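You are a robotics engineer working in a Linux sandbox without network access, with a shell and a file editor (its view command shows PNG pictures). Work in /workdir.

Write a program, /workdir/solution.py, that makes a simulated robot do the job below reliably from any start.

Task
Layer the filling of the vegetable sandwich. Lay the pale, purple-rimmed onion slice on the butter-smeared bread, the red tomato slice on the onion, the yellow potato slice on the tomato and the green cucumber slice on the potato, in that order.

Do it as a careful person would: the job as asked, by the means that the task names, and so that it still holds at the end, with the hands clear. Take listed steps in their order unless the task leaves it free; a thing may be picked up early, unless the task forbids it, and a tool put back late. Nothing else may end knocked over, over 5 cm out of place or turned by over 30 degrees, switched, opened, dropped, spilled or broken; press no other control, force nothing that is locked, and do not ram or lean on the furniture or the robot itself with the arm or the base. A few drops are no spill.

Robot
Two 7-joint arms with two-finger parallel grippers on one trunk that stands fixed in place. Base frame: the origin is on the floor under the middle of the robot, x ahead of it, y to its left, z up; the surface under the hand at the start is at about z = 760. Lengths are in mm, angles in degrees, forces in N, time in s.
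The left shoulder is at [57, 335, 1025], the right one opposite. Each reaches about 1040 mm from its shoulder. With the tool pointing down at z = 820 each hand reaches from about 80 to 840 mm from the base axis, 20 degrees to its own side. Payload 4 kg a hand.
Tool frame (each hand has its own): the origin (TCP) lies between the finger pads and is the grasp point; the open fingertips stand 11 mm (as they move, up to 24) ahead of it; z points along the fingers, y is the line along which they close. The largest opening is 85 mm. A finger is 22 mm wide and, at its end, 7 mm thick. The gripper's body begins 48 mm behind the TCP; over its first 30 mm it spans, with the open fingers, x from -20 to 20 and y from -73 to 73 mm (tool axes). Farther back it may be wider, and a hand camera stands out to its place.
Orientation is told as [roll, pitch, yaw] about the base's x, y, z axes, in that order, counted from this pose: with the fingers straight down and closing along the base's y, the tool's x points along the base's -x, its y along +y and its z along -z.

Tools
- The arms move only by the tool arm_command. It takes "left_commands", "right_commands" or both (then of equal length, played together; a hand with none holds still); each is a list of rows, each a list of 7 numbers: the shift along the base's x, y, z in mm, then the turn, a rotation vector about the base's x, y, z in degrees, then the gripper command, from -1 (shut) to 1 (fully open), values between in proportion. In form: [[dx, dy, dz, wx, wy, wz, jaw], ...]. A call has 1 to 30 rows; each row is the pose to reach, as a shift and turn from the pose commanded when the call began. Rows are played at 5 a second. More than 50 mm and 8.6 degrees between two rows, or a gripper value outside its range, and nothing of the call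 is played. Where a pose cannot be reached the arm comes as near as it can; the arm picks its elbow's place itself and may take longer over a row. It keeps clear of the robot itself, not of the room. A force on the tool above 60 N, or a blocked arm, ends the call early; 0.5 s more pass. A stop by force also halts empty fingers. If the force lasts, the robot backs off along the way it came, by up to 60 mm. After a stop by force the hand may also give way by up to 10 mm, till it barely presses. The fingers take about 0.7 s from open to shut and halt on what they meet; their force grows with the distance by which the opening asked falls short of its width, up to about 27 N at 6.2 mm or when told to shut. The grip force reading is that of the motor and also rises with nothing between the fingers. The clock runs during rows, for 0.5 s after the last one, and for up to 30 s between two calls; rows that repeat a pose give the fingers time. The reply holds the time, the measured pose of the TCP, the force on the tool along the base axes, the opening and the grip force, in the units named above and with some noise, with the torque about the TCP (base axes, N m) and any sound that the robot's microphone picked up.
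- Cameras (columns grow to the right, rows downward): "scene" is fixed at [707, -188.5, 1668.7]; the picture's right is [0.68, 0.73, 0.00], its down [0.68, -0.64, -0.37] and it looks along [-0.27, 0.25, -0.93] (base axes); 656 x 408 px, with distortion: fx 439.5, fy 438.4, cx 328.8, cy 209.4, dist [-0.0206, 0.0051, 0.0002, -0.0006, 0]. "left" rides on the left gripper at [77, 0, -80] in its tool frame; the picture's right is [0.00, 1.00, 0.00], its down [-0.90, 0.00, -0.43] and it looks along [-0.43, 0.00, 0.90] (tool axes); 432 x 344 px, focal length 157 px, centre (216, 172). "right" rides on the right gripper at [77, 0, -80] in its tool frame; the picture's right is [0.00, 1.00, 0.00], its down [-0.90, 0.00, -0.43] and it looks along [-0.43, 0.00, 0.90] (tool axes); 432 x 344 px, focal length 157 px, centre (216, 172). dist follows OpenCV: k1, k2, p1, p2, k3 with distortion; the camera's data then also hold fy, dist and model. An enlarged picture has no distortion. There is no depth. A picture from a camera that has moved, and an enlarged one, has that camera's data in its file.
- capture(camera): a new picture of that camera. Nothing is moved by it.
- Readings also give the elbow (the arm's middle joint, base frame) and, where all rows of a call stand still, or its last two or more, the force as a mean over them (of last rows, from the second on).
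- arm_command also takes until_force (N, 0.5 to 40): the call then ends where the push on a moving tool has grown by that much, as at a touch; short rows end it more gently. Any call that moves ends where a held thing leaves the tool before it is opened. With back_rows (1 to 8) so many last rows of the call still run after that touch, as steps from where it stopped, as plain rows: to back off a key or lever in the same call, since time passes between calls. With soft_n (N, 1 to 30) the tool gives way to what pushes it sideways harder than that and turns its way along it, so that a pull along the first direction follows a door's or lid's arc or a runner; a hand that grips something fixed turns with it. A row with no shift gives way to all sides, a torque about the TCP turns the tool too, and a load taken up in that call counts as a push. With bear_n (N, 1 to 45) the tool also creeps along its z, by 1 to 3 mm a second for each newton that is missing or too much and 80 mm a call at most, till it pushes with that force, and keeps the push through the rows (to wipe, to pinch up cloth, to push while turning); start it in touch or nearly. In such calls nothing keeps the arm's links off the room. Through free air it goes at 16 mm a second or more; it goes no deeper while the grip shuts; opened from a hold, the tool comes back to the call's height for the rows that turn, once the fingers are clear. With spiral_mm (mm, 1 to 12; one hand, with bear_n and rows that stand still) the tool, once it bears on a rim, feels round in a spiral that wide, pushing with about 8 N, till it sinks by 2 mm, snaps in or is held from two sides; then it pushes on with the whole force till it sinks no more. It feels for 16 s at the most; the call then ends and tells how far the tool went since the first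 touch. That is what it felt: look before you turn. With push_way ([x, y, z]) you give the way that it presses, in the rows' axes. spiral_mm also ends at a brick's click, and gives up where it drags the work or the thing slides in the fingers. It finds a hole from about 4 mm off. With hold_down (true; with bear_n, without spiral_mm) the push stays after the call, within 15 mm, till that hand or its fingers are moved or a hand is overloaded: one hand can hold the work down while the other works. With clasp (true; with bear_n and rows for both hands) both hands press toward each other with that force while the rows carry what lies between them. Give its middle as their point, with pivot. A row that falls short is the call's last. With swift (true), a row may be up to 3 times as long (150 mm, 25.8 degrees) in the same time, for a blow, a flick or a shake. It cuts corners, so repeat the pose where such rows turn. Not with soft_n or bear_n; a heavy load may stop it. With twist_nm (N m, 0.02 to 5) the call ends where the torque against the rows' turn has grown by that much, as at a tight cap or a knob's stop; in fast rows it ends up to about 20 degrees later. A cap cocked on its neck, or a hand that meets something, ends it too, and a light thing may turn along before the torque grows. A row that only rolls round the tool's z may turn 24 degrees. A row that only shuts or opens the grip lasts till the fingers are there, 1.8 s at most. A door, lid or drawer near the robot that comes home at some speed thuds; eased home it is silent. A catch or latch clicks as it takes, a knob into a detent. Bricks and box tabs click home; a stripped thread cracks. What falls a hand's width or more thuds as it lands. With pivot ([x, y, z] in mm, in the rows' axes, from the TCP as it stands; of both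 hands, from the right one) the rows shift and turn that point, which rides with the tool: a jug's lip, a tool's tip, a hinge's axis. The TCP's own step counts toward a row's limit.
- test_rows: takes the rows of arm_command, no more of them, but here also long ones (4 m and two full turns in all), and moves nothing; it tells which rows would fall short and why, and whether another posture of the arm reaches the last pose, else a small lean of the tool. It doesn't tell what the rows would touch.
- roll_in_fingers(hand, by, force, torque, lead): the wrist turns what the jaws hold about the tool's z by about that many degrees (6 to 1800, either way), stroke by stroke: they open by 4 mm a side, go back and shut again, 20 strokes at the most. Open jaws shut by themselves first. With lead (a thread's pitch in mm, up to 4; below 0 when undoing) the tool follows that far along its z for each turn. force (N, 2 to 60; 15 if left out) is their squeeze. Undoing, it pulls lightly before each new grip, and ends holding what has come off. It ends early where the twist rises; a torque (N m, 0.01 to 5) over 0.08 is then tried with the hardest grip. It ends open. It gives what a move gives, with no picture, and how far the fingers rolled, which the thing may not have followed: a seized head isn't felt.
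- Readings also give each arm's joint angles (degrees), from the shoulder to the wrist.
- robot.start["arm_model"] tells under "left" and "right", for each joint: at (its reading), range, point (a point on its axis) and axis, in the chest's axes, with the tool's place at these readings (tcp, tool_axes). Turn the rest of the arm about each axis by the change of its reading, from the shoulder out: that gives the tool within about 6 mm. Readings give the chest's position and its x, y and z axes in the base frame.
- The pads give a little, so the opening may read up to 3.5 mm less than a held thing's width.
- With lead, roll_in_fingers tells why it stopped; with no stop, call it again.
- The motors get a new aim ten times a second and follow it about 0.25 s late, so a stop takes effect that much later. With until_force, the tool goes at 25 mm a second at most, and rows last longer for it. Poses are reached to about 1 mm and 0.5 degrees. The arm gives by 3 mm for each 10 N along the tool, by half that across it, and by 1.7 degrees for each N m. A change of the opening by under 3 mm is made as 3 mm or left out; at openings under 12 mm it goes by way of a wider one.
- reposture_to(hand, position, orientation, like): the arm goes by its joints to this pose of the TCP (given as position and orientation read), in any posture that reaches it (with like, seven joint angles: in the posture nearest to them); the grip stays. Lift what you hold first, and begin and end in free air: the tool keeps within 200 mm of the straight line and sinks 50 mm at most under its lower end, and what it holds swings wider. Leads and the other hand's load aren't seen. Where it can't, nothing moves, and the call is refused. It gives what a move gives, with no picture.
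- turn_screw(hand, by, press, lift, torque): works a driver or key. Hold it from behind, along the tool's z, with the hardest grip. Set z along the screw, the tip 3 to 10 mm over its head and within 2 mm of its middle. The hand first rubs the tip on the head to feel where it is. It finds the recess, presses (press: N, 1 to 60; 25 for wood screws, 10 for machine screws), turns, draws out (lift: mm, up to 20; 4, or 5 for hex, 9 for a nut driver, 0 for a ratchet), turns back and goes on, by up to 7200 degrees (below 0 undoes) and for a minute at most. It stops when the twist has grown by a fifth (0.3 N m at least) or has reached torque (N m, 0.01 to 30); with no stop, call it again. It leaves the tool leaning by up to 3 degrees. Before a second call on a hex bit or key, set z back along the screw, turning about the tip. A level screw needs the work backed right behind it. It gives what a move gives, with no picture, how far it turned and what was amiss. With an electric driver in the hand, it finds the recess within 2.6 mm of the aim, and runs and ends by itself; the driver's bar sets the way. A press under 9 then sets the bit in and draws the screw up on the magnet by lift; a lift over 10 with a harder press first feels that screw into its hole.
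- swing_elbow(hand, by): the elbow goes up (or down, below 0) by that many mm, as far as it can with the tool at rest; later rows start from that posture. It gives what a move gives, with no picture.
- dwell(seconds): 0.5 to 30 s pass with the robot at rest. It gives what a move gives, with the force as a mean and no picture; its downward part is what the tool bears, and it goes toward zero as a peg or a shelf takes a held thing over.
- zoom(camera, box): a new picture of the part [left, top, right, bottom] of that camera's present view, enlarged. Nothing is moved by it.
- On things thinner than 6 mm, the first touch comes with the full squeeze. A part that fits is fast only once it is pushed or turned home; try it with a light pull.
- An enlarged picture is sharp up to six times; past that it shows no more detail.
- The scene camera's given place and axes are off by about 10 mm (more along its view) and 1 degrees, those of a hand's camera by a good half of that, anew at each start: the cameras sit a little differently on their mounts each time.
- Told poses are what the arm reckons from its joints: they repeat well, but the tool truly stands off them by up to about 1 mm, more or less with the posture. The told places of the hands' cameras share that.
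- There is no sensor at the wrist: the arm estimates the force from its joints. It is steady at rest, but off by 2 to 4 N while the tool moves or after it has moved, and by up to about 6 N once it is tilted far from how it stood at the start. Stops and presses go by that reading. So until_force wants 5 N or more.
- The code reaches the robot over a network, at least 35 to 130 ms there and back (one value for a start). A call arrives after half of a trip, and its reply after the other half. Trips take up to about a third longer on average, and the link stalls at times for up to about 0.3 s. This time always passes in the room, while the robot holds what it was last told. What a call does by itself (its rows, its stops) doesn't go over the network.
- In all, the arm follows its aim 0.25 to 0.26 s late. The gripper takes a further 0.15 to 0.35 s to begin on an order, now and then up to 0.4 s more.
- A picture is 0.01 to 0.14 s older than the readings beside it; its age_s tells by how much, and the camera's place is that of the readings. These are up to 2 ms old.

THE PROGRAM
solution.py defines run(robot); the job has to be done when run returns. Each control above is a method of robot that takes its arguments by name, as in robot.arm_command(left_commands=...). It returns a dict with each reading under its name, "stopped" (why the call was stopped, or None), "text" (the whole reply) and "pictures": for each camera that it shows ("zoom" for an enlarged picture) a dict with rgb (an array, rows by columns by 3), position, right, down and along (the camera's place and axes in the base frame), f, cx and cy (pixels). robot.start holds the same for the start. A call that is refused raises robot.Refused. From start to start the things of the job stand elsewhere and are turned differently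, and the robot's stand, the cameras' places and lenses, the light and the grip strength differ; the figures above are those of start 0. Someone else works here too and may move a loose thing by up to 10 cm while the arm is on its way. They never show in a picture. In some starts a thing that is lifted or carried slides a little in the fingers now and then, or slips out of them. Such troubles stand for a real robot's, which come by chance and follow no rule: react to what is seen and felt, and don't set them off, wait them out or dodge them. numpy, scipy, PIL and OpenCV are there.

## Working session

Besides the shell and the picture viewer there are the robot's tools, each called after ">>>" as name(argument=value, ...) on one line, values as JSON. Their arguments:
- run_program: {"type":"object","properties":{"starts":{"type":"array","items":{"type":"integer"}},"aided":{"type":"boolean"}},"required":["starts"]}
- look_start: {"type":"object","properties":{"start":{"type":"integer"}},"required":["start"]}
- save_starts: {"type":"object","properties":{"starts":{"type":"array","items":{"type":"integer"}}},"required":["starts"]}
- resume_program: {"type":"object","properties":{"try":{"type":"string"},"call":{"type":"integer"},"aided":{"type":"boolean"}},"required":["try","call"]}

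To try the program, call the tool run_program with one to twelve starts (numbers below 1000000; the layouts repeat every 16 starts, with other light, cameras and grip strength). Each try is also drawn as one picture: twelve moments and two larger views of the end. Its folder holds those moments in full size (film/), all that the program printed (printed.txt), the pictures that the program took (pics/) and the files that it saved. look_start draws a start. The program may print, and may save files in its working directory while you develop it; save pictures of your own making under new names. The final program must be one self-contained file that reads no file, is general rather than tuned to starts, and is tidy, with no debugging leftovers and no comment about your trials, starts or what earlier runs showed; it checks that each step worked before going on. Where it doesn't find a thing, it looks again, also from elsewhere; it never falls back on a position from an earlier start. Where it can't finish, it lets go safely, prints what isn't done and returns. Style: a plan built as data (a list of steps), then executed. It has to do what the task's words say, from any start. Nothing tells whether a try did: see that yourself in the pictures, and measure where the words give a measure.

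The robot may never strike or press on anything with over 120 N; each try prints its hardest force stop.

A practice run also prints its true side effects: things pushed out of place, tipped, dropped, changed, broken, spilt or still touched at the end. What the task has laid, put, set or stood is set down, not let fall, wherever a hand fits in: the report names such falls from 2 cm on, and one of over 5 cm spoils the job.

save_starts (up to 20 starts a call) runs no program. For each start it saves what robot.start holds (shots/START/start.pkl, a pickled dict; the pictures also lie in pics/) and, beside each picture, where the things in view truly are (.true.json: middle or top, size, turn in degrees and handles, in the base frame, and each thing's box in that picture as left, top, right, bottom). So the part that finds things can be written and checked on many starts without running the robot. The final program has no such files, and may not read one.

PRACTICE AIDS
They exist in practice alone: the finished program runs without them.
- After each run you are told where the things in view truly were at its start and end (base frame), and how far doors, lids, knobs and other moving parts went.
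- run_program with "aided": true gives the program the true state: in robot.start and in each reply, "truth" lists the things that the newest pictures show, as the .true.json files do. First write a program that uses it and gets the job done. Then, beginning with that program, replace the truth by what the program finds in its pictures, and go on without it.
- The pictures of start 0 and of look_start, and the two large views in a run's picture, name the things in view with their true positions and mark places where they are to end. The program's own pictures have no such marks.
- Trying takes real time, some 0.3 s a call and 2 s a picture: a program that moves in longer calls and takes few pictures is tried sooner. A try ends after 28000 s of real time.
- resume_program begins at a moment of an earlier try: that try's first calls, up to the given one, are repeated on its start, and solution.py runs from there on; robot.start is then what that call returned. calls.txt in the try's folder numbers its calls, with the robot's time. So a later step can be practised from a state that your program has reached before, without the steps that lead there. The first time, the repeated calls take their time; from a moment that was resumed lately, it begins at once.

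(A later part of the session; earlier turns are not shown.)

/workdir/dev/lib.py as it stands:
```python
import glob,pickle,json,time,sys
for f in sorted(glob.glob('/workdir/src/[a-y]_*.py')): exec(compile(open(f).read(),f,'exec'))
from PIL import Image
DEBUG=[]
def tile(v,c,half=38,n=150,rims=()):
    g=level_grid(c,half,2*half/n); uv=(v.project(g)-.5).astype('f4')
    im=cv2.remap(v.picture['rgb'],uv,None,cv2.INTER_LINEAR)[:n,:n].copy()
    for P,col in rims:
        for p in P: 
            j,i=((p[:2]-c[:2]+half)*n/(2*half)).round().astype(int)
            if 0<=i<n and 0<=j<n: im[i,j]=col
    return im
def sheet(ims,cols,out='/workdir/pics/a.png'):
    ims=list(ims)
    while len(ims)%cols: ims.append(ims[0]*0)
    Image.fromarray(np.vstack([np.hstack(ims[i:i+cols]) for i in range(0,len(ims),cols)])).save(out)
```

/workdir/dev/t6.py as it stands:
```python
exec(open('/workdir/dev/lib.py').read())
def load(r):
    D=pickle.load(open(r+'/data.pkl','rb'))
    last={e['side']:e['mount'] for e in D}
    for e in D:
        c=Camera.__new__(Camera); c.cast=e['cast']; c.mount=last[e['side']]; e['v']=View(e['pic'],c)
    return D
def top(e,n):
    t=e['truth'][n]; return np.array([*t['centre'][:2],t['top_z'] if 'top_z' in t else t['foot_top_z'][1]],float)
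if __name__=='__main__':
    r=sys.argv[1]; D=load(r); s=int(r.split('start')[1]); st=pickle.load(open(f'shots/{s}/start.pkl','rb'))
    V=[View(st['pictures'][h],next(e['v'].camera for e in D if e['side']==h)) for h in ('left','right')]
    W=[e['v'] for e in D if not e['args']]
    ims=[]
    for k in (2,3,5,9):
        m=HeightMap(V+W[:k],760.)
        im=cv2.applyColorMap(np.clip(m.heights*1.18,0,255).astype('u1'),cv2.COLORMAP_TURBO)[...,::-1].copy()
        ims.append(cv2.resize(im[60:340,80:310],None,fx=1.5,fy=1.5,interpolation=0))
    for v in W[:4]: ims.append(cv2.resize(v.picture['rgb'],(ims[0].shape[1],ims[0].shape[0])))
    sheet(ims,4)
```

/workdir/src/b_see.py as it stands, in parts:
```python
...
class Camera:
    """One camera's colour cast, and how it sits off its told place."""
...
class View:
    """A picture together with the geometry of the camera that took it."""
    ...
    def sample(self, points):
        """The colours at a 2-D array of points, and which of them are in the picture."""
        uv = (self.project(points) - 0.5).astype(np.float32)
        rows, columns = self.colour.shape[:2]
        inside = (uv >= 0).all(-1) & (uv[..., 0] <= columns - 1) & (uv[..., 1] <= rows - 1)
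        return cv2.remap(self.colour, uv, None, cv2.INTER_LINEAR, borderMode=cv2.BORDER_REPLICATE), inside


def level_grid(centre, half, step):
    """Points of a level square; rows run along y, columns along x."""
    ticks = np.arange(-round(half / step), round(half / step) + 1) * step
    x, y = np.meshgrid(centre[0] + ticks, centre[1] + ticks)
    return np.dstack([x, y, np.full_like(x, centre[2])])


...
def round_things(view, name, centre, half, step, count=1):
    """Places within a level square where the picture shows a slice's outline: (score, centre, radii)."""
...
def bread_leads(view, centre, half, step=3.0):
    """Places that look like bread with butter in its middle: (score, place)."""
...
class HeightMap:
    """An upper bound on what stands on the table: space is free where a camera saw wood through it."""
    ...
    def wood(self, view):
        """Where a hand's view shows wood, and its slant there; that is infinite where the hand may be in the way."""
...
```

```bash
cd /workdir && cat runs/015_start4/log.txt | cut -c1-220; cat runs/015_start13/log.txt | cut -c1-220; grep -hE "JOINTS|carry top|STOP|PINCH|jaw" runs/015_start{7,0,9,11}/log.txt | cut -c1-150
```

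```text
   0.0 == survey try 0
  14.5  leads {'bread': ([462.0, -24.0], [0.0, 9.0, 0.0], 2), 'onion': ([695.0, -207.0], [6.6, 3.2, 0.0], 2), 'tomato': ([686.0, 33.0], [-6.2, 1.0, 0.0], 2), 'potato': ([459.0, 90.0], [5.2, 5.2, 0.0], 2), 'cucumber': ([5
  14.5 == check bread try 0
  31.6  sight right bread None err None cam z None lean 0.0
  31.6  measure bread None
  31.6 !! the bread is not where it was expected
  31.6 == check bread try 1
  40.1  sight left bread None err None cam z None lean 0.0
  40.1  measure bread None
  40.1 !! the bread is not where it was expected
  40.1 == check bread try 2
  46.3  sight left bread None err None cam z 1073.0 lean 1.0
  46.3  measure bread None
  46.3 !! the bread is not where it was expected
  46.3 == check bread try 3
  46.3 == survey try 3
  61.1  leads {'onion': ([695.0, -207.0], [6.6, 3.2, 0.0], 2), 'tomato': ([688.0, 31.0], [-4.0, -1.2, 0.0], 2), 'potato': ([453.0, 84.0], [-1.4, -1.4, 0.0], 2), 'cucumber': ([525.0, 150.0], [-3.8, -3.4, 0.0], 2), 'bread'
  73.4  sight right bread None err None cam z None lean 0.0
  73.4  measure bread None
  73.4 !! the bread is not where it was expected
  73.4 == check bread try 4
  82.0  sight left bread None err None cam z None lean 0.0
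  82.0  measure bread None
  82.0 !! the bread is not where it was expected
  82.0 == check bread try 5
  90.6    JOINTS None right [245.2, -274.2, 932.3] [-10.1, 0.0] by 0.8 [-38.0, -9.0, -46.0, 135.0, -8.0, 51.0, -14.0]
  90.6  sight right bread None err None cam z None lean 0.0
  90.6  measure bread None
  90.6 !! the bread is not where it was expected
  90.6 == check bread try 6
  90.6 == survey try 6
 105.0  leads {'onion': ([695.0, -207.0], [6.6, 3.2, 0.0], 2), 'tomato': ([833.0, 53.0], [141.2, 20.8, 0.0], 2), 'potato': ([475.0, -161.0], [20.6, -245.6, 0.0], 2), 'cucumber': ([525.0, 156.0], [-3.8, 3.2, 0.0], 2), 'br
 117.3  sight right bread None err None cam z None lean 0.0
 117.3  measure bread None
 117.3 !! the bread is not where it was expected
 117.3 == withdraw try 6
   0.0 == survey try 0
  14.9  leads {'bread': ([516.0, -78.0], [4.0, 5.0, 0.0], 2), 'onion': ([750.0, -418.0], [7.6, -2.0, 0.0], 2), 'tomato': ([846.0, -337.0], [45.4, -281.6, 0.0], 2), 'potato': ([690.0, 167.0], [-14.8, 0.2, 0.0], 2), 'cucum
  14.9 == check bread try 0
  32.4  sight right bread [503.7, -76.9, 792.0] err [-8.3, 6.1, 0.0] cam z 1090.0 lean 0.0
  47.2    JOINTS None right [438.7, -114.6, 872.6] [30.0, 35.0] by 1.1 [4.0, 24.0, -32.0, 138.0, 138.0, 19.0, -136.0]
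  51.5    JOINTS None right [547.9, -139.6, 882.2] [125.0, 0.0] by 0.9 [35.0, 39.0, 23.0, 84.0, 164.0, -61.0, -63.0]
  55.5    JOINTS None right [437.4, -115.4, 872.2] [30.0, 0.0] by 1.2 [65.0, 37.0, 54.0, 105.0, 145.0, -56.0, -146.0]
  55.5    mount 7 [2.38, -3.97, 8.62, -0.03, 0.18, -0.17] [505.1, -79.6, 792.4] miss 0.26
  55.5    mount 7 [2.36, -3.89, 8.62, -0.0, 0.19, -0.17] [504.9, -79.6, 792.4] miss 0.23
  55.5    mount 7 [2.37, -3.9, 8.61, -0.01, 0.19, -0.18] [504.6, -79.6, 792.4] miss 0.23
  55.5  measure bread ([504.6, -79.6, 792.4], 'err', [-7.4, 3.4, 0.4], 'grad', [0.0, 0.0], False)
  55.5 == pick onion try 0
  61.3    JOINTS None right [673.4, -409.1, 1014.2] [-6.9, 0.0] by 1.0 [11.0, 54.0, 64.0, 43.0, 133.0, -101.0, -160.0]
  61.3  sight right onion [742.3, -417.4, 767.0] err [0.3, -1.4, 0.0] cam z 1085.0 lean 0.0
  64.7    JOINTS None right [676.4, -324.1, 887.2] [-6.9, 0.0] by 0.3 [24.0, 59.0, 62.0, 61.0, 130.0, -84.0, -160.0]
  68.1    JOINTS None right [656.0, -492.9, 1014.2] [-6.9, 0.0] by 0.4 [4.0, 53.0, 64.0, 45.0, 133.0, -100.0, -151.0]
  68.1  measure onion ([742.3, -417.4, 766.9], 'err', [0.3, -1.4, -0.1], 'grad', [-0.0, -0.0], [45.4, 49.2])
  68.1  grasp right onion turn 110 lean 0 tilt 0
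  77.7    JOINTS the pose is out of its reach right [742.4, -416.4, 808.1] [103.1, 0.0] by 205.5 [-7.0, 65.0, 56.0, 2.0, 125.0, -114.0, -85.0]
  78.7    JOINTS the pose is out of its reach right [726.8, -428.1, 1050.0] [85.9, -0.3] by 33.0 [-7.0, 65.0, 56.0, 1.0, 125.0, -114.0, -85.0]
  93.7 !! the right arm was stopped: the pose is out of its reach
  93.7 == pick onion try 1
  96.3  sight right onion [742.1, -417.2, 766.9] err [0.1, -1.2, -0.1] cam z 1069.0 lean 0.0
 102.9  measure onion ([742.3, -417.2, 767.5], 'err', [0.3, -1.2, 0.5], 'grad', [-0.0, -0.0], [45.3, 49.1])
 102.9  grasp right onion turn 110 lean 0 tilt 0
 109.1    JOINTS the pose is out of its reach right [742.3, -416.2, 808.1] [103.1, 0.0] by 218.1 [-15.0, 64.0, -18.0, 4.0, 7.0, 111.0, 83.0]
 109.9    JOINTS the pose is out of its reach right [723.5, -449.7, 1050.0] [72.8, 9.5] by 24.5 [-15.0, 65.0, -18.0, 1.0, 7.0, 113.0, 83.0]
 114.7 !! the right arm was stopped: the pose is out of its reach
 114.7 == pick onion try 2
 118.3  sight right onion [742.0, -416.9, 767.5] err [-0.0, -0.9, 0.5] cam z 978.0 lean 0.0
 123.5  measure onion ([741.9, -417.0, 767.6], 'err', [-0.1, -1.0, 0.6], 'grad', [-0.01, 0.0], [45.3, 49.1])
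 123.5  grasp right onion turn 110 lean 0 tilt 0
 172.9      jaw 45.4 45.5 1.00
 172.9    PINCH True vision 45.4 asked 45.4 read 45.5 gf 1.1
 174.9    hold [-0.8, -0.4, 16.1] err [0.6, -1.4, -0.1] gf 1.2 w 45.5 tilt 0
 174.9 == lay onion try 0
 185.9    carry top 909.9 goal [451.6, -110.3, 833.5]
 185.9    hold [-0.0, -0.6, 16.1] err [-1.2, -0.2, 0.1] gf 0.6 w 45.5 tilt 0
 192.3    set down at [504.5, -79.3, 792.4] err [-7.5, 3.7, 0.4]
 192.3 == check onion try 0
 194.9  sight right onion [505.4, -80.0, 800.9] err [-0.6, -0.0, 1.9] cam z 1011.0 lean 0.0
 200.0  measure onion ([505.5, -80.0, 800.0], 'err', [-0.5, -0.0, 1.0], 'grad', [-0.0, -0.01], [44.9, 48.5])
 200.0 == pick tomato try 0
 208.3  sight right tomato None err None cam z 1032.0 lean 0.0
 208.3  measure tomato None
 208.3 !! the tomato is not where it was expected
 208.3 == pick tomato try 1
 211.8  sight right tomato [652.9, -668.3, 834.0] err [-148.1, -613.3, 66.0] cam z 1093.0 lean 0.0
 218.1    tri 2 [653.8, -665.9, 795.1] miss 0.61
 218.1    tri 2 [654.2, -666.0, 795.1] miss 2.29
 218.1    tri 3 [654.2, -667.6, 794.2] miss 3.01
 218.1 !! the views of the tomato do not agree
 218.1 == pick tomato try 2
 221.1  sight right tomato [652.0, -668.3, 822.0] err [-149.0, -613.3, 54.0] cam z 1094.0 lean 0.0
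 226.8    tri 2 [651.2, -661.9, 778.4] miss 3.20
 226.8 !! the tomato does not show from enough sides
 226.8 == pick tomato try 3
 229.1  sight right tomato [652.0, -668.3, 834.0] err [-149.0, -613.3, 66.0] cam z 1093.0 lean 0.0
 234.8    tri 3 [653.5, -665.6, 787.5] miss 4.91
 234.8    tri 3 [652.4, -664.5, 790.7] miss 8.75
 234.8    tri 2 [650.0, -661.6, 794.5] miss 4.04
 234.8 !! the views of the tomato do not agree
 234.8 == pick tomato try 4
 237.2  sight right tomato [652.6, -668.9, 834.0] err [-148.4, -613.9, 66.0] cam z 1093.0 lean 0.0
 243.6    tri 3 [652.9, -665.3, 797.6] miss 1.53
 243.6 !! the tomato does not show from enough sides
 243.6 == pick tomato try 5
 246.5  sight right tomato [651.9, -668.2, 834.0] err [-149.1, -613.2, 66.0] cam z 1094.0 lean 0.0
 252.3    tri 3 [652.9, -663.9, 779.2] miss 5.74
 252.3 !! the tomato does not show from enough sides
 252.3 == pick tomato try 6
 254.6  sight right tomato [651.9, -668.5, 834.0] err [-149.1, -613.5, 66.0] cam z 1093.0 lean 0.0
 260.5    tri 3 [652.8, -665.5, 787.3] miss 5.00
 260.5 !! the tomato does not show from enough sides
 260.5 == withdraw try 6
 110.1      jaw 45.4 45.5 0.84
 110.1    PINCH True vision 45.4 asked 45.4 read 45.5 gf 1.1
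 120.4    carry top 897.9 goal [523.5, -346.0, 833.0]
 186.9      jaw 47.7 47.5 0.54
 186.9    PINCH True vision 47.2 asked 47.7 read 47.5 gf 0.0
 195.6    carry top 842.0 goal [524.3, -346.4, 840.3]
 266.2      jaw 43.9 43.9 0.71
 266.2    PINCH True vision 43.9 asked 43.9 read 43.9 gf 0.7
 273.2    carry top 849.0 goal [522.7, -346.4, 849.0]
 341.1      jaw 37.2 37.3 0.50
 341.1    PINCH True vision 36.7 asked 37.2 read 37.3 gf 1.0
 351.1    carry top 856.5 goal [522.0, -346.2, 856.5]
  94.2      jaw 47.9 48.2 0.13
  98.6      jaw 47.4 47.2 0.13
 114.8      jaw 46.4 46.8 0.83
 114.8    PINCH True vision 46.4 asked 46.4 read 46.8 gf 0.3
 125.8    carry top 969.4 goal [413.1, 10.7, 833.8]
 187.1      jaw 49.7 50.0 0.60
 187.1    PINCH True vision 48.7 asked 49.7 read 50.0 gf 0.8
 194.8    carry top 841.4 goal [413.3, 10.9, 841.4]
 267.0      jaw 40.2 40.0 0.27
 283.2      jaw 39.2 39.6 0.97
 283.2    PINCH True vision 40.2 asked 39.2 read 39.6 gf 0.9
 288.9    carry top 850.5 goal [416.4, 8.2, 850.5]
 336.0      jaw 37.7 37.1 0.13
 361.5      jaw 35.7 35.6 0.89
 361.5    PINCH True vision 35.7 asked 35.7 read 35.6 gf 0.1
 375.5    carry top 1018.3 goal [418.4, 10.2, 859.8]
  47.1    JOINTS None right [395.2, -77.2, 872.4] [37.3, 35.0] by 0.6 [11.0, 23.0, -33.0, 140.0, 141.0, 20.0, -139.0]
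  51.2    JOINTS None right [506.8, -88.1, 882.1] [132.3, 0.0] by 0.6 [41.0, 37.0, 21.0, 88.0, 165.0, -58.0, -64.0]
  55.3    JOINTS None right [393.9, -78.2, 872.1] [37.3, 0.0] by 0.4 [74.0, 36.0, 56.0, 108.0, 144.0, -56.0, -144.0]
  60.2    JOINTS None right [629.2, -274.5, 907.1] [6.0, 0.0] by 0.8 [34.0, 54.0, 64.0, 72.0, 132.0, -81.0, -148.0]
  62.5    JOINTS None right [623.0, -188.3, 887.1] [6.2, 0.0] by 0.3 [42.0, 56.0, 64.0, 71.0, 131.0, -80.0, -156.0]
  65.3    JOINTS None right [641.2, -357.3, 964.2] [6.2, 0.0] by 1.1 [24.0, 51.0, 64.0, 63.0, 136.0, -89.0, -144.0]
  71.1    JOINTS None right [709.0, -263.4, 808.1] [36.2, 0.0] by 0.9 [25.0, 67.0, 55.0, 55.0, 130.0, -78.0, -126.0]
  72.3    JOINTS None right [709.4, -263.6, 797.1] [36.2, 0.0] by 0.7 [25.0, 68.0, 55.0, 55.0, 129.0, -78.0, -126.0]
  73.9    JOINTS None right [709.4, -263.6, 783.1] [36.2, 0.0] by 0.3 [25.0, 69.0, 54.0, 56.0, 129.0, -76.0, -126.0]
 107.2      jaw 46.2 46.3 0.24
 118.8      jaw 45.7 46.3 0.27
 130.5      jaw 45.2 46.1 1.13
 130.5    PINCH True vision 45.7 asked 45.2 read 46.1 gf 1.4
 132.4    JOINTS None right [709.4, -263.6, 815.1] [36.2, 0.0] by 0.6 [25.0, 66.0, 54.0, 55.0, 131.0, -78.0, -126.0]
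 140.4    JOINTS None right [410.5, -68.5, 832.7] [36.9, 0.0] by 1.1 [74.0, 45.0, 60.0, 107.0, 133.0, -57.0, -136.0]
 140.4    carry top 841.0 goal [410.5, -68.5, 832.7]
 142.2    JOINTS None right [460.1, -31.4, 830.7] [36.9, 0.0] by 1.1 [69.0, 51.0, 58.0, 94.0, 132.0, -64.0, -140.0]
 143.8    JOINTS None right [460.1, -31.4, 816.2] [36.9, 0.0] by 0.9 [70.0, 52.0, 58.0, 95.0, 131.0, -62.0, -140.0]
 146.7    JOINTS None right [460.0, -31.9, 861.9] [36.9, 0.0] by 0.4 [71.0, 48.0, 61.0, 93.0, 135.0, -66.0, -142.0]
 149.2    JOINTS None right [398.2, -79.3, 940.8] [36.9, 0.0] by 0.8 [81.0, 35.0, 70.0, 102.0, 145.0, -69.0, -144.0]
 151.6    JOINTS None right [346.9, -11.6, 920.8] [36.9, 0.0] by 0.7 [92.0, 38.0, 70.0, 102.0, 141.0, -68.0, -153.0]
 154.4    JOINTS None right [448.9, -147.6, 920.8] [36.9, 0.0] by 0.3 [68.0, 37.0, 67.0, 102.0, 143.0, -67.0, -132.0]
 159.6    JOINTS None right [520.0, -480.0, 1050.0] [-10.0, 18.0] by 0.7 [35.0, 26.0, 80.0, 96.0, 142.0, -67.0, -137.0]
 239.1      jaw 48.2 48.5 0.22
 250.8      jaw 47.7 47.5 0.86
 250.8    PINCH True vision 47.2 asked 47.7 read 47.5 gf 1.2
 259.2    carry top 840.2 goal [414.6, 9.3, 840.2]
 327.6      jaw 39.8 40.1 0.45
 327.6    PINCH True vision 39.8 asked 39.8 read 40.1 gf 0.3
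 335.3    carry top 849.4 goal [415.5, 7.7, 849.4]
 380.9      jaw 37.1 36.7 0.13
 406.2      jaw 35.1 35.3 1.16
 406.2    PINCH True vision 35.1 asked 35.1 read 35.3 gf 0.8
 415.1    carry top 856.3 goal [413.5, 9.9, 856.3]
  49.0    JOINTS None right [393.2, -120.9, 872.8] [32.9, 35.0] by 0.9 [-15.0, 32.0, -64.0, 144.0, 121.0, 35.0, -118.0]
  53.9    JOINTS None right [503.9, -140.8, 889.2] [127.9, 0.0] by 0.3 [38.0, 34.0, 24.0, 93.0, 165.0, -56.0, -62.0]
  58.0    JOINTS None right [392.0, -121.7, 872.6] [32.9, 0.0] by 0.5 [70.0, 32.0, 55.0, 113.0, 146.0, -52.0, -145.0]
  62.5    JOINTS None right [569.5, -294.2, 907.6] [4.5, 0.0] by 1.2 [40.0, 49.0, 68.0, 86.0, 134.0, -76.0, -142.0]
  64.8    JOINTS None right [581.7, -215.7, 887.6] [3.7, 0.0] by 0.5 [46.0, 53.0, 68.0, 83.0, 131.0, -76.0, -152.0]
  67.9    JOINTS None right [592.6, -385.3, 969.2] [3.7, 0.0] by 0.5 [27.0, 47.0, 69.0, 75.0, 137.0, -86.0, -138.0]
  74.1    JOINTS None right [664.8, -296.3, 808.1] [-16.3, 0.0] by 0.7 [30.0, 66.0, 65.0, 70.0, 122.0, -78.0, -166.0]
  75.4    JOINTS None right [664.3, -296.1, 797.1] [-16.3, 0.0] by 0.4 [30.0, 67.0, 65.0, 70.0, 121.0, -76.0, -166.0]
  77.0    JOINTS None right [664.3, -296.1, 783.1] [-16.3, 0.0] by 0.7 [30.0, 68.0, 64.0, 70.0, 120.0, -75.0, -165.0]
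  78.0    JOINTS None right [664.3, -296.1, 783.1] [-16.3, 0.0] by 0.6 [30.0, 68.0, 64.0, 71.0, 120.0, -75.0, -165.0]
 121.6      jaw 45.3 45.6 0.70
 121.6    PINCH True vision 45.8 asked 45.3 read 45.6 gf 0.7
 123.6    JOINTS None right [664.3, -296.1, 815.1] [-16.3, 0.0] by 0.3 [30.0, 65.0, 65.0, 69.0, 122.0, -78.0, -166.0]
 131.1    JOINTS None right [408.0, -115.5, 833.8] [32.4, 0.0] by 0.6 [72.0, 44.0, 63.0, 112.0, 132.0, -56.0, -132.0]
 131.1    carry top 855.9 goal [408.0, -115.5, 833.8]
 133.1    JOINTS None right [460.5, -82.0, 831.8] [32.4, 0.0] by 0.2 [68.0, 49.0, 61.0, 100.0, 131.0, -61.0, -137.0]
 134.7    JOINTS None right [460.5, -82.0, 817.3] [32.4, 0.0] by 0.4 [67.0, 51.0, 60.0, 100.0, 130.0, -61.0, -136.0]
 137.7    JOINTS None right [460.9, -81.7, 862.2] [32.4, 0.0] by 0.6 [69.0, 47.0, 64.0, 98.0, 134.0, -65.0, -139.0]
 140.3    JOINTS None right [395.4, -123.5, 941.3] [32.4, 0.0] by 0.7 [81.0, 33.0, 75.0, 107.0, 145.0, -68.0, -142.0]
 142.8    JOINTS None right [349.7, -51.8, 921.3] [32.4, 0.0] by 1.2 [92.0, 37.0, 75.0, 108.0, 141.0, -67.0, -151.0]
 145.5    JOINTS None right [440.7, -195.4, 921.3] [32.4, 0.0] by 0.8 [66.0, 36.0, 71.0, 106.0, 143.0, -66.0, -129.0]
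 150.7    JOINTS None right [520.0, -480.0, 1050.0] [-10.0, 18.0] by 0.5 [35.0, 27.0, 83.0, 97.0, 140.0, -68.0, -135.0]
 233.9      jaw 47.6 47.6 0.63
 233.9    PINCH True vision 47.1 asked 47.6 read 47.6 gf 0.9
 240.3    carry top 840.5 goal [418.8, -38.4, 840.5]
 268.8    JOINTS None right [514.8, -87.4, 908.6] [28.6, 0.0] by 1.0 [62.0, 48.0, 66.0, 85.0, 136.0, -76.0, -145.0]
 271.2    JOINTS None right [489.5, -18.3, 888.6] [27.3, 0.0] by 0.6 [69.0, 51.0, 65.0, 84.0, 133.0, -75.0, -152.0]
 273.9    JOINTS None right [567.5, -169.4, 888.6] [27.3, 0.0] by 1.0 [50.0, 51.0, 64.0, 83.0, 134.0, -74.0, -136.0]
 278.9    JOINTS None right [598.5, -57.6, 808.9] [27.3, 0.0] by 0.9 [52.0, 63.0, 59.0, 70.0, 127.0, -74.0, -148.0]
 280.3    JOINTS None right [598.7, -57.4, 797.9] [27.3, 0.0] by 0.6 [52.0, 64.0, 59.0, 70.0, 126.0, -73.0, -147.0]
 281.9    JOINTS None right [598.7, -57.4, 783.9] [27.3, 0.0] by 0.8 [52.0, 65.0, 58.0, 70.0, 126.0, -72.0, -148.0]
 282.9    JOINTS None right [598.7, -57.4, 783.9] [27.3, 0.0] by 0.8 [52.0, 65.0, 58.0, 71.0, 126.0, -72.0, -147.0]
 331.2      jaw 39.3 39.6 0.66
 331.2    PINCH True vision 40.3 asked 39.3 read 39.6 gf 0.6
 333.2    JOINTS None right [598.7, -57.4, 815.9] [27.3, 0.0] by 0.6 [52.0, 62.0, 59.0, 70.0, 127.0, -74.0, -148.0]
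 338.3    JOINTS None right [411.4, -115.8, 849.2] [32.1, 0.0] by 0.3 [73.0, 43.0, 66.0, 111.0, 133.0, -58.0, -133.0]
 338.3    carry top 850.8 goal [411.4, -115.8, 849.2]
 340.3    JOINTS None right [463.4, -82.2, 847.2] [32.1, 0.0] by 0.8 [68.0, 49.0, 63.0, 99.0, 132.0, -64.0, -138.0]
 341.9    JOINTS None right [463.4, -82.2, 832.7] [32.1, 0.0] by 0.2 [68.0, 50.0, 62.0, 99.0, 131.0, -63.0, -137.0]
 344.7    JOINTS None right [463.3, -82.3, 877.5] [32.1, 0.0] by 0.9 [70.0, 46.0, 65.0, 97.0, 135.0, -67.0, -140.0]
 347.4    JOINTS None right [396.7, -124.9, 956.9] [32.1, 0.0] by 0.6 [82.0, 33.0, 77.0, 105.0, 146.0, -70.0, -143.0]
 350.0    JOINTS None right [351.4, -52.7, 936.9] [32.1, 0.0] by 1.5 [92.0, 36.0, 76.0, 106.0, 142.0, -70.0, -151.0]
 352.7    JOINTS None right [441.8, -196.7, 936.9] [32.1, 0.0] by 1.2 [67.0, 34.0, 73.0, 106.0, 145.0, -67.0, -130.0]
 357.4    JOINTS None right [682.9, -210.7, 906.6] [11.3, 0.0] by 0.9 [32.0, 61.0, 65.0, 53.0, 128.0, -90.0, -155.0]
 360.0    JOINTS None right [671.2, -128.1, 886.6] [11.1, 0.0] by 1.2 [39.0, 63.0, 64.0, 52.0, 126.0, -88.0, -163.0]
 362.7    JOINTS None right [703.9, -294.9, 886.6] [11.1, 0.0] by 0.8 [24.0, 63.0, 63.0, 52.0, 128.0, -88.0, -148.0]
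 367.5    JOINTS None right [763.7, -196.4, 809.4] [21.1, 0.0] by 0.7 [20.0, 76.0, 59.0, 23.0, 123.0, -91.0, -159.0]
 368.8    JOINTS None right [763.5, -196.3, 798.4] [21.1, 0.0] by 0.5 [20.0, 77.0, 59.0, 24.0, 123.0, -90.0, -158.0]
 370.4    JOINTS None right [763.5, -196.3, 784.4] [21.1, 0.0] by 0.4 [21.0, 78.0, 60.0, 25.0, 123.0, -88.0, -158.0]
 414.0      jaw 35.6 35.6 0.92
 414.0    PINCH True vision 36.1 asked 35.6 read 35.6 gf 0.6
 416.0    JOINTS None right [763.5, -196.3, 816.4] [21.1, 0.0] by 0.3 [20.0, 76.0, 60.0, 23.0, 123.0, -92.0, -159.0]
 425.5    JOINTS None right [410.6, -114.7, 856.8] [32.2, 0.0] by 0.5 [75.0, 44.0, 68.0, 111.0, 133.0, -60.0, -133.0]
 425.5    carry top 911.2 goal [410.6, -114.7, 856.8]
 427.5    JOINTS None right [463.7, -82.0, 854.8] [32.2, 0.0] by 0.9 [69.0, 49.0, 65.0, 98.0, 131.0, -66.0, -137.0]
 429.1    JOINTS None right [463.7, -82.0, 840.3] [32.2, 0.0] by 0.2 [69.0, 50.0, 64.0, 99.0, 130.0, -64.0, -136.0]
 431.9    JOINTS None right [463.5, -82.1, 885.4] [32.2, 0.0] by 0.1 [70.0, 46.0, 68.0, 97.0, 134.0, -69.0, -138.0]
 434.5    JOINTS None right [396.3, -124.7, 962.4] [32.2, 0.0] by 0.9 [83.0, 34.0, 79.0, 104.0, 145.0, -72.0, -141.0]
 437.1    JOINTS None right [351.5, -52.3, 942.4] [32.2, 0.0] by 0.6 [93.0, 37.0, 79.0, 105.0, 141.0, -72.0, -151.0]
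 439.8    JOINTS None right [442.0, -196.2, 942.4] [32.2, 0.0] by 0.8 [67.0, 35.0, 74.0, 104.0, 144.0, -69.0, -129.0]
 444.8    JOINTS None right [520.0, -480.0, 1050.0] [-10.0, 18.0] by 0.7 [36.0, 28.0, 84.0, 97.0, 139.0, -68.0, -134.0]
```

```bash
cd /workdir && cat > dev/t9.py <<'EOF'
__name__='x'; exec(open('/workdir/dev/t6.py').read())
ims=[]
for r in sys.argv[1:]:
    D=load(r); s=int(r.split('start')[1]); st=pickle.load(open(f'shots/{s}/start.pkl','rb'))
    V=[View(st['pictures'][h],next(e['v'].camera for e in D if e['side']==h)) for h in ('left','right')]
    W=[e['v'] for e in D if not e['args']]
    for k in (2,4,9):
        m=HeightMap(V+W[:k],760.)
        im=cv2.applyColorMap(np.clip(m.heights*1.18,0,255).astype('u1'),cv2.COLORMAP_TURBO)[...,::-1].copy()
        ims.append(cv2.resize(im[50:350,110:320],None,fx=1.15,fy=1.15,interpolation=0))
    for v in W[:3]: ims.append(cv2.resize(v.picture['rgb'],(ims[0].shape[1],ims[0].shape[0])))
sheet(ims,6)
EOF
python3 dev/t9.py runs/015_start0 runs/015_start13 runs/015_start4
```

```text
(no output)
```

View /workdir/pics/a.png

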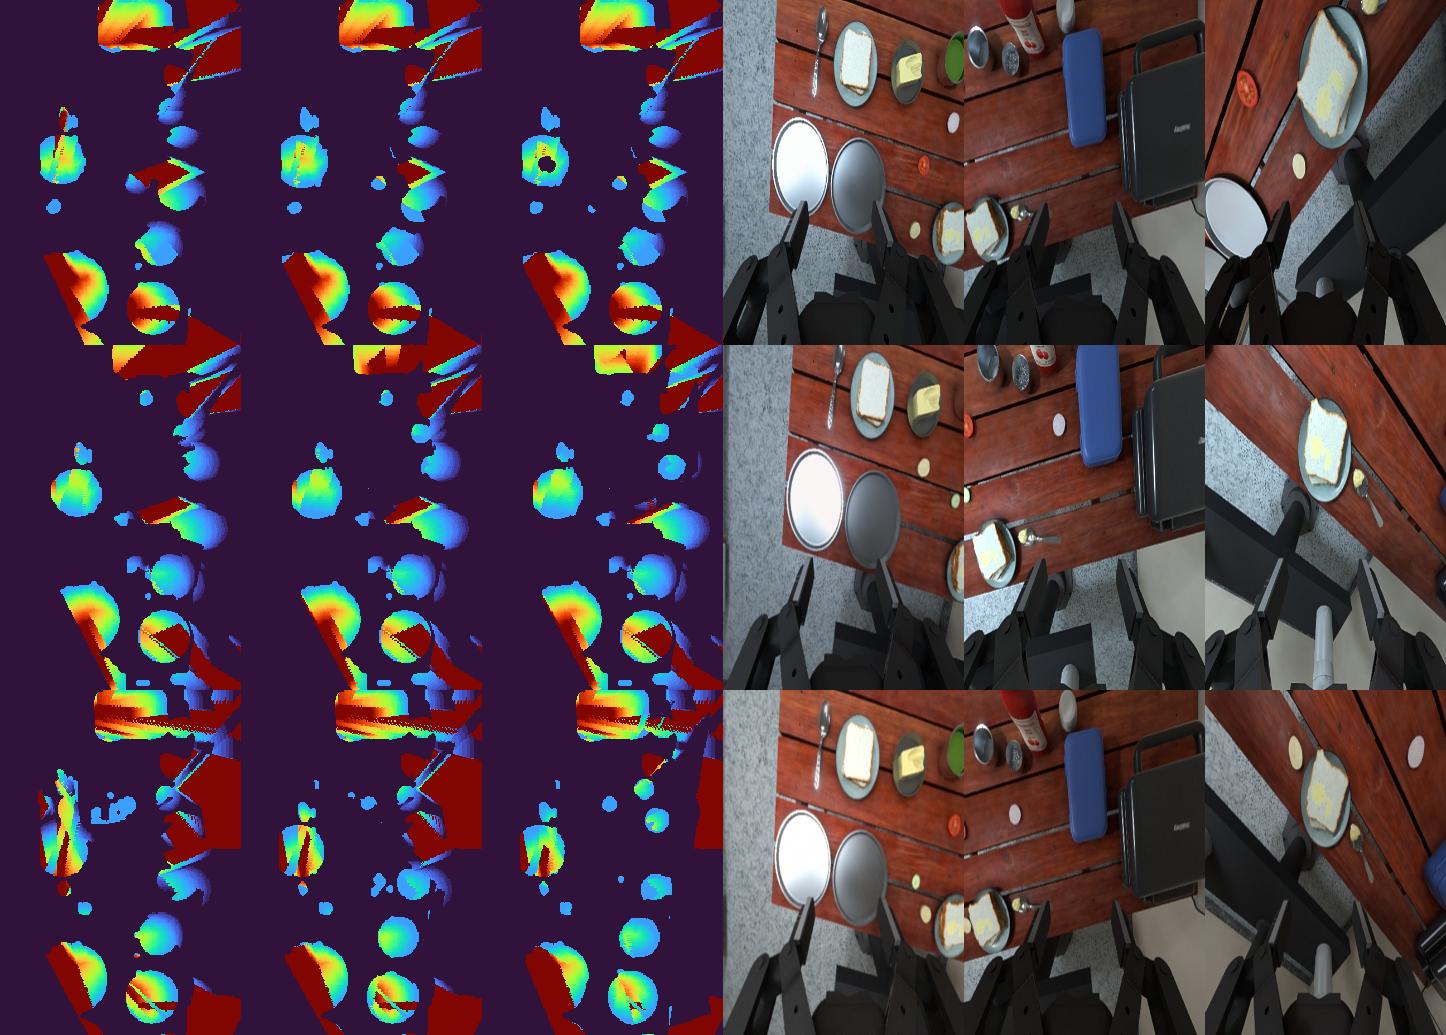

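```bash
cd /workdir && cat > dev/t10.py <<'EOF'
__name__='x'; exec(open('/workdir/dev/t6.py').read())
D=load('runs/015_start4'); W=[e for e in D if not e['args']]
st=pickle.load(open('shots/4/start.pkl','rb'))
ims=[st['pictures'][h]['rgb'] for h in ('left','right')]
for e in W[:9]:
    v=e['v']; X=np.array([462,-33,792.])
    c,ins=v.sample(level_grid(X,40,2.))
    if not ins.all(): continue
    print(e['side'],e['t'],e['cast'].round(3),np.percentile(c[...,1],[10,50,90]).round(3),np.percentile(c[...,2],[5,20,50,90]).round(3),np.median(c[...,0]).round(2),[(round(s,2),p[:2]) for s,p in bread_leads(v,X,100)])
ims.append(W[2]['pic']['rgb'])
sheet(ims,3)
for s in range(76):
    st=pickle.load(open(f'shots/{s}/start.pkl','rb'))
    if s%16==4: print(s,[Camera(st['pictures'][h]).cast[1:].round(2) for h in ('left','right','scene')])
D=load('runs/015_start13'); W=[e for e in D if not e['args']]
st=pickle.load(open('shots/13/start.pkl','rb'))
V=[View(st['pictures'][h],Camera(st['pictures'][h])) for h in ('left','right','scene')]+[e['v'] for e in W[:2]]
for v in V: print([(round(s,2),p[:2].round()) for s,p,_ in round_things(v,'tomato',np.array([600,0,768.]),750,2.2,4)])
EOF
python3 dev/t10.py
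```

```text
right 14.5 [ 0.     0.044 -0.085] [-0.085 -0.079 -0.048] [-0.257 -0.136  0.019  0.033] 5.27 []
right 31.6 [ 0.     0.044 -0.085] [-0.087 -0.081 -0.044] [-0.267 -0.154  0.02   0.034] 5.2 []
left 40.1 [ 0.    -0.023 -0.011] [0.004 0.151 0.221] [-0.3   -0.151 -0.098 -0.047] 3.44 [(0.47, array([432., -12.]))]
left 49.5 [ 0.    -0.023 -0.011] [-0.004  0.071  0.146] [-0.115 -0.063 -0.049 -0.015] 4.37 []
right 57.2 [ 0.     0.044 -0.085] [-0.086 -0.079  0.095] [-0.251 -0.124  0.014  0.032] 5.22 []
right 73.4 [ 0.     0.044 -0.085] [-0.086 -0.08  -0.044] [-0.268 -0.152  0.02   0.034] 5.27 []
left 82.0 [ 0.    -0.023 -0.011] [0.007 0.167 0.234] [-0.339 -0.193 -0.128 -0.057] 3.38 [(0.5, array([432.,  -9.]))]
4 [array([-0.02, -0.01], dtype=float32), array([ 0.04, -0.08], dtype=float32), array([-0.08,  0.05], dtype=float32)]
20 [array([-0.07,  0.01], dtype=float32), array([-0.06,  0.  ], dtype=float32), array([-0.03,  0.02], dtype=float32)]
36 [array([-0.11,  0.06], dtype=float32), array([-0.08,  0.05], dtype=float32), array([-0.05,  0.05], dtype=float32)]
52 [array([-0.1 ,  0.06], dtype=float32), array([-0.07,  0.05], dtype=float32), array([-0.08,  0.06], dtype=float32)]
68 [array([-0.07,  0.09], dtype=float32), array([-0.02,  0.02], dtype=float32), array([-0.08,  0.07], dtype=float32)]
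[(0.53, array([ 428., -169.])), (0.53, array([ 743., -414.])), (0.52, array([ 829., -367.])), (0.52, array([ 954., -297.]))]
[(0.63, array([ 646., -700.])), (0.56, array([ 842., -354.])), (0.56, array([1088.,  367.])), (0.54, array([ 750., -425.]))]
[(0.69, array([818., -57.])), (0.56, array([ 750., -418.])), (0.55, array([ 849., -359.])), (0.53, array([ 657., -475.]))]
[(0.55, array([822., 297.])), (0.53, array([642., 231.])), (0.52, array([818., 526.])), (0.52, array([642., 713.]))]
[(0.7, array([ 651., -684.])), (0.66, array([ 697., -684.])), (0.61, array([ 840., -343.])), (0.6, array([ 785., -693.]))]
```

View /workdir/pics/a.png

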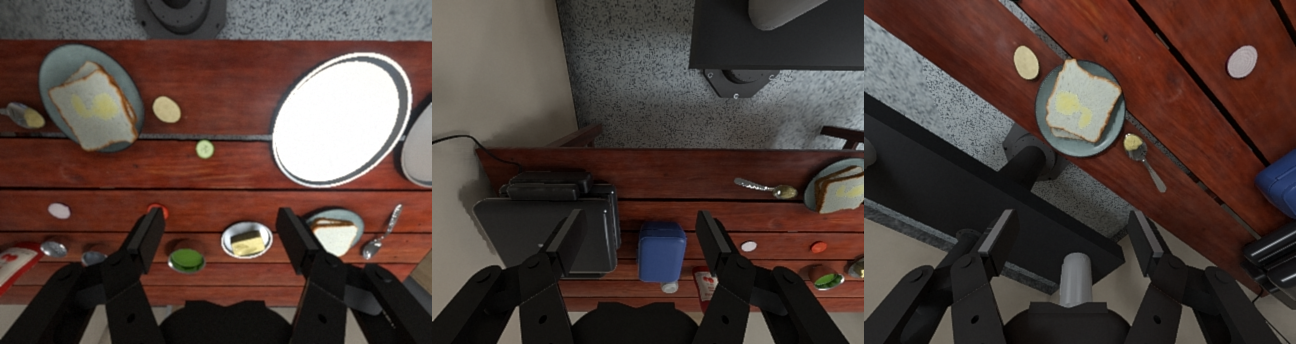

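```bash
cd /workdir && cat > dev/t11.py <<'EOF'
exec(open('/workdir/dev/lib.py').read())
rows=[]
for s in range(76):
    st=pickle.load(open(f'shots/{s}/start.pkl','rb'))
    T={}
    for f in glob.glob(f'shots/{s}/pics/*.true.json'):
        j=json.load(open(f)); 
        for t in (j if isinstance(j,list) else j.get('things',[])): T[t['name']]=t
    t=T['butter-smeared bread slice']; X=np.array([*t['centre'][:2],792.])
    for h in ('left','right'):
        p=st['pictures'][h]; cam=Camera(p); cur=cam.cast[1:].copy(); cam.cast[:]=0; v=View(p,cam)
        c,ins=v.sample(level_grid(X,36,2.))
        c=c[ins&(c[...,0]>4.3)&(c[...,0]<5.5)]
        if len(c)<500: continue
        c=c[c[:,2]>np.percentile(c[:,2],55)]
        crumb=np.median(c[:,1:],0)
        rgb=p['rgb'].astype(float); body=rgb[290:].reshape(-1,3); body=body[(body.max(1)<70)&(np.ptp(body,axis=1)<14)].mean(0)
        g=np.log([body[0]/body[1],body[2]/body[1]])
        col=v.colour.reshape(-1,3); wood=col[(col[:,1]>.5)&(col[:,1]<1.15)&(col[:,0]>3.5)&(col[:,2]<-.05)]; w=np.median(wood[:,1:],0)
        grey=col[(np.abs(col[:,1:]).max(1)<.35)&(col[:,0]>4.15)&(col[:,0]<5.4)]
        cool=grey[grey[:,2]-grey[:,1]>np.percentile(grey[:,2]-grey[:,1],60)]
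        rows.append([s,*crumb,*cur,*g,*w,*np.median(cool[:,1:],0),body[1]])
R=np.array(rows); print(len(R),'crumb sd',R[:,1:3].std(0).round(3),'body level',np.percentile(R[:,-1],[0,50,100]))
for n,k in (('cur',3),('grip',5),('wood',7),('cool',9)):
    d=R[:,1:3]-R[:,k:k+2]; print(n,'mean',d.mean(0).round(3),'sd',d.std(0).round(3),'min',d.min(0).round(3),'max',d.max(0).round(3))
print(R[R[:,0]%16==4].round(2))
EOF
python3 dev/t11.py
```

```text
145 crumb sd [0.037 0.035] body level [ 7.6553252  16.00912863 27.47805591]
cur mean [-0.002 -0.064] sd [0.017 0.023] min [-0.073 -0.103] max [0.024 0.014]
grip mean [-0.075 -0.003] sd [0.026 0.026] min [-0.165 -0.057] max [-0.006  0.08 ]
wood mean [-0.748  0.217] sd [0.011 0.014] min [-0.787  0.18 ] max [-0.714  0.251]
cool mean [ 0.034 -0.094] sd [0.008 0.013] min [ 0.003 -0.127] max [ 0.054 -0.045]
[[ 4.000e+00 -2.000e-02 -9.000e-02 -2.000e-02 -1.000e-02  9.000e-02
  -1.000e-01  7.200e-01 -2.900e-01 -6.000e-02  2.000e-02  1.626e+01]
 [ 4.000e+00 -3.000e-02 -8.000e-02  4.000e-02 -8.000e-02  8.000e-02
  -1.400e-01  6.900e-01 -2.900e-01 -3.000e-02  1.000e-02  1.481e+01]
 [ 2.000e+01 -7.000e-02 -8.000e-02 -7.000e-02  1.000e-02  3.000e-02
  -9.000e-02  6.800e-01 -2.700e-01 -1.000e-01  4.000e-02  1.564e+01]
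 [ 2.000e+01 -6.000e-02 -7.000e-02 -6.000e-02  0.000e+00  1.000e-02
  -8.000e-02  6.700e-01 -2.800e-01 -1.000e-01  3.000e-02  2.552e+01]
 [ 3.600e+01 -1.100e-01 -1.000e-02 -1.100e-01  6.000e-02 -7.000e-02
  -1.000e-02  6.500e-01 -2.500e-01 -1.400e-01  7.000e-02  1.816e+01]
 [ 3.600e+01 -8.000e-02 -1.000e-02 -8.000e-02  5.000e-02 -0.000e+00
  -4.000e-02  6.600e-01 -2.400e-01 -1.100e-01  7.000e-02  1.959e+01]
 [ 5.200e+01 -1.000e-01 -1.000e-02 -1.000e-01  6.000e-02 -6.000e-02
   1.000e-02  6.600e-01 -2.300e-01 -1.400e-01  9.000e-02  1.904e+01]
 [ 5.200e+01 -7.000e-02 -2.000e-02 -7.000e-02  5.000e-02  2.000e-02
  -4.000e-02  6.800e-01 -2.500e-01 -1.100e-01  7.000e-02  1.887e+01]
 [ 6.800e+01 -6.000e-02  0.000e+00 -7.000e-02  9.000e-02  0.000e+00
   5.000e-02  6.800e-01 -2.000e-01 -1.000e-01  1.000e-01  1.804e+01]
 [ 6.800e+01 -3.000e-02 -4.000e-02 -2.000e-02  2.000e-02  1.000e-01
  -7.000e-02  7.100e-01 -2.600e-01 -6.000e-02  5.000e-02  1.746e+01]]
```

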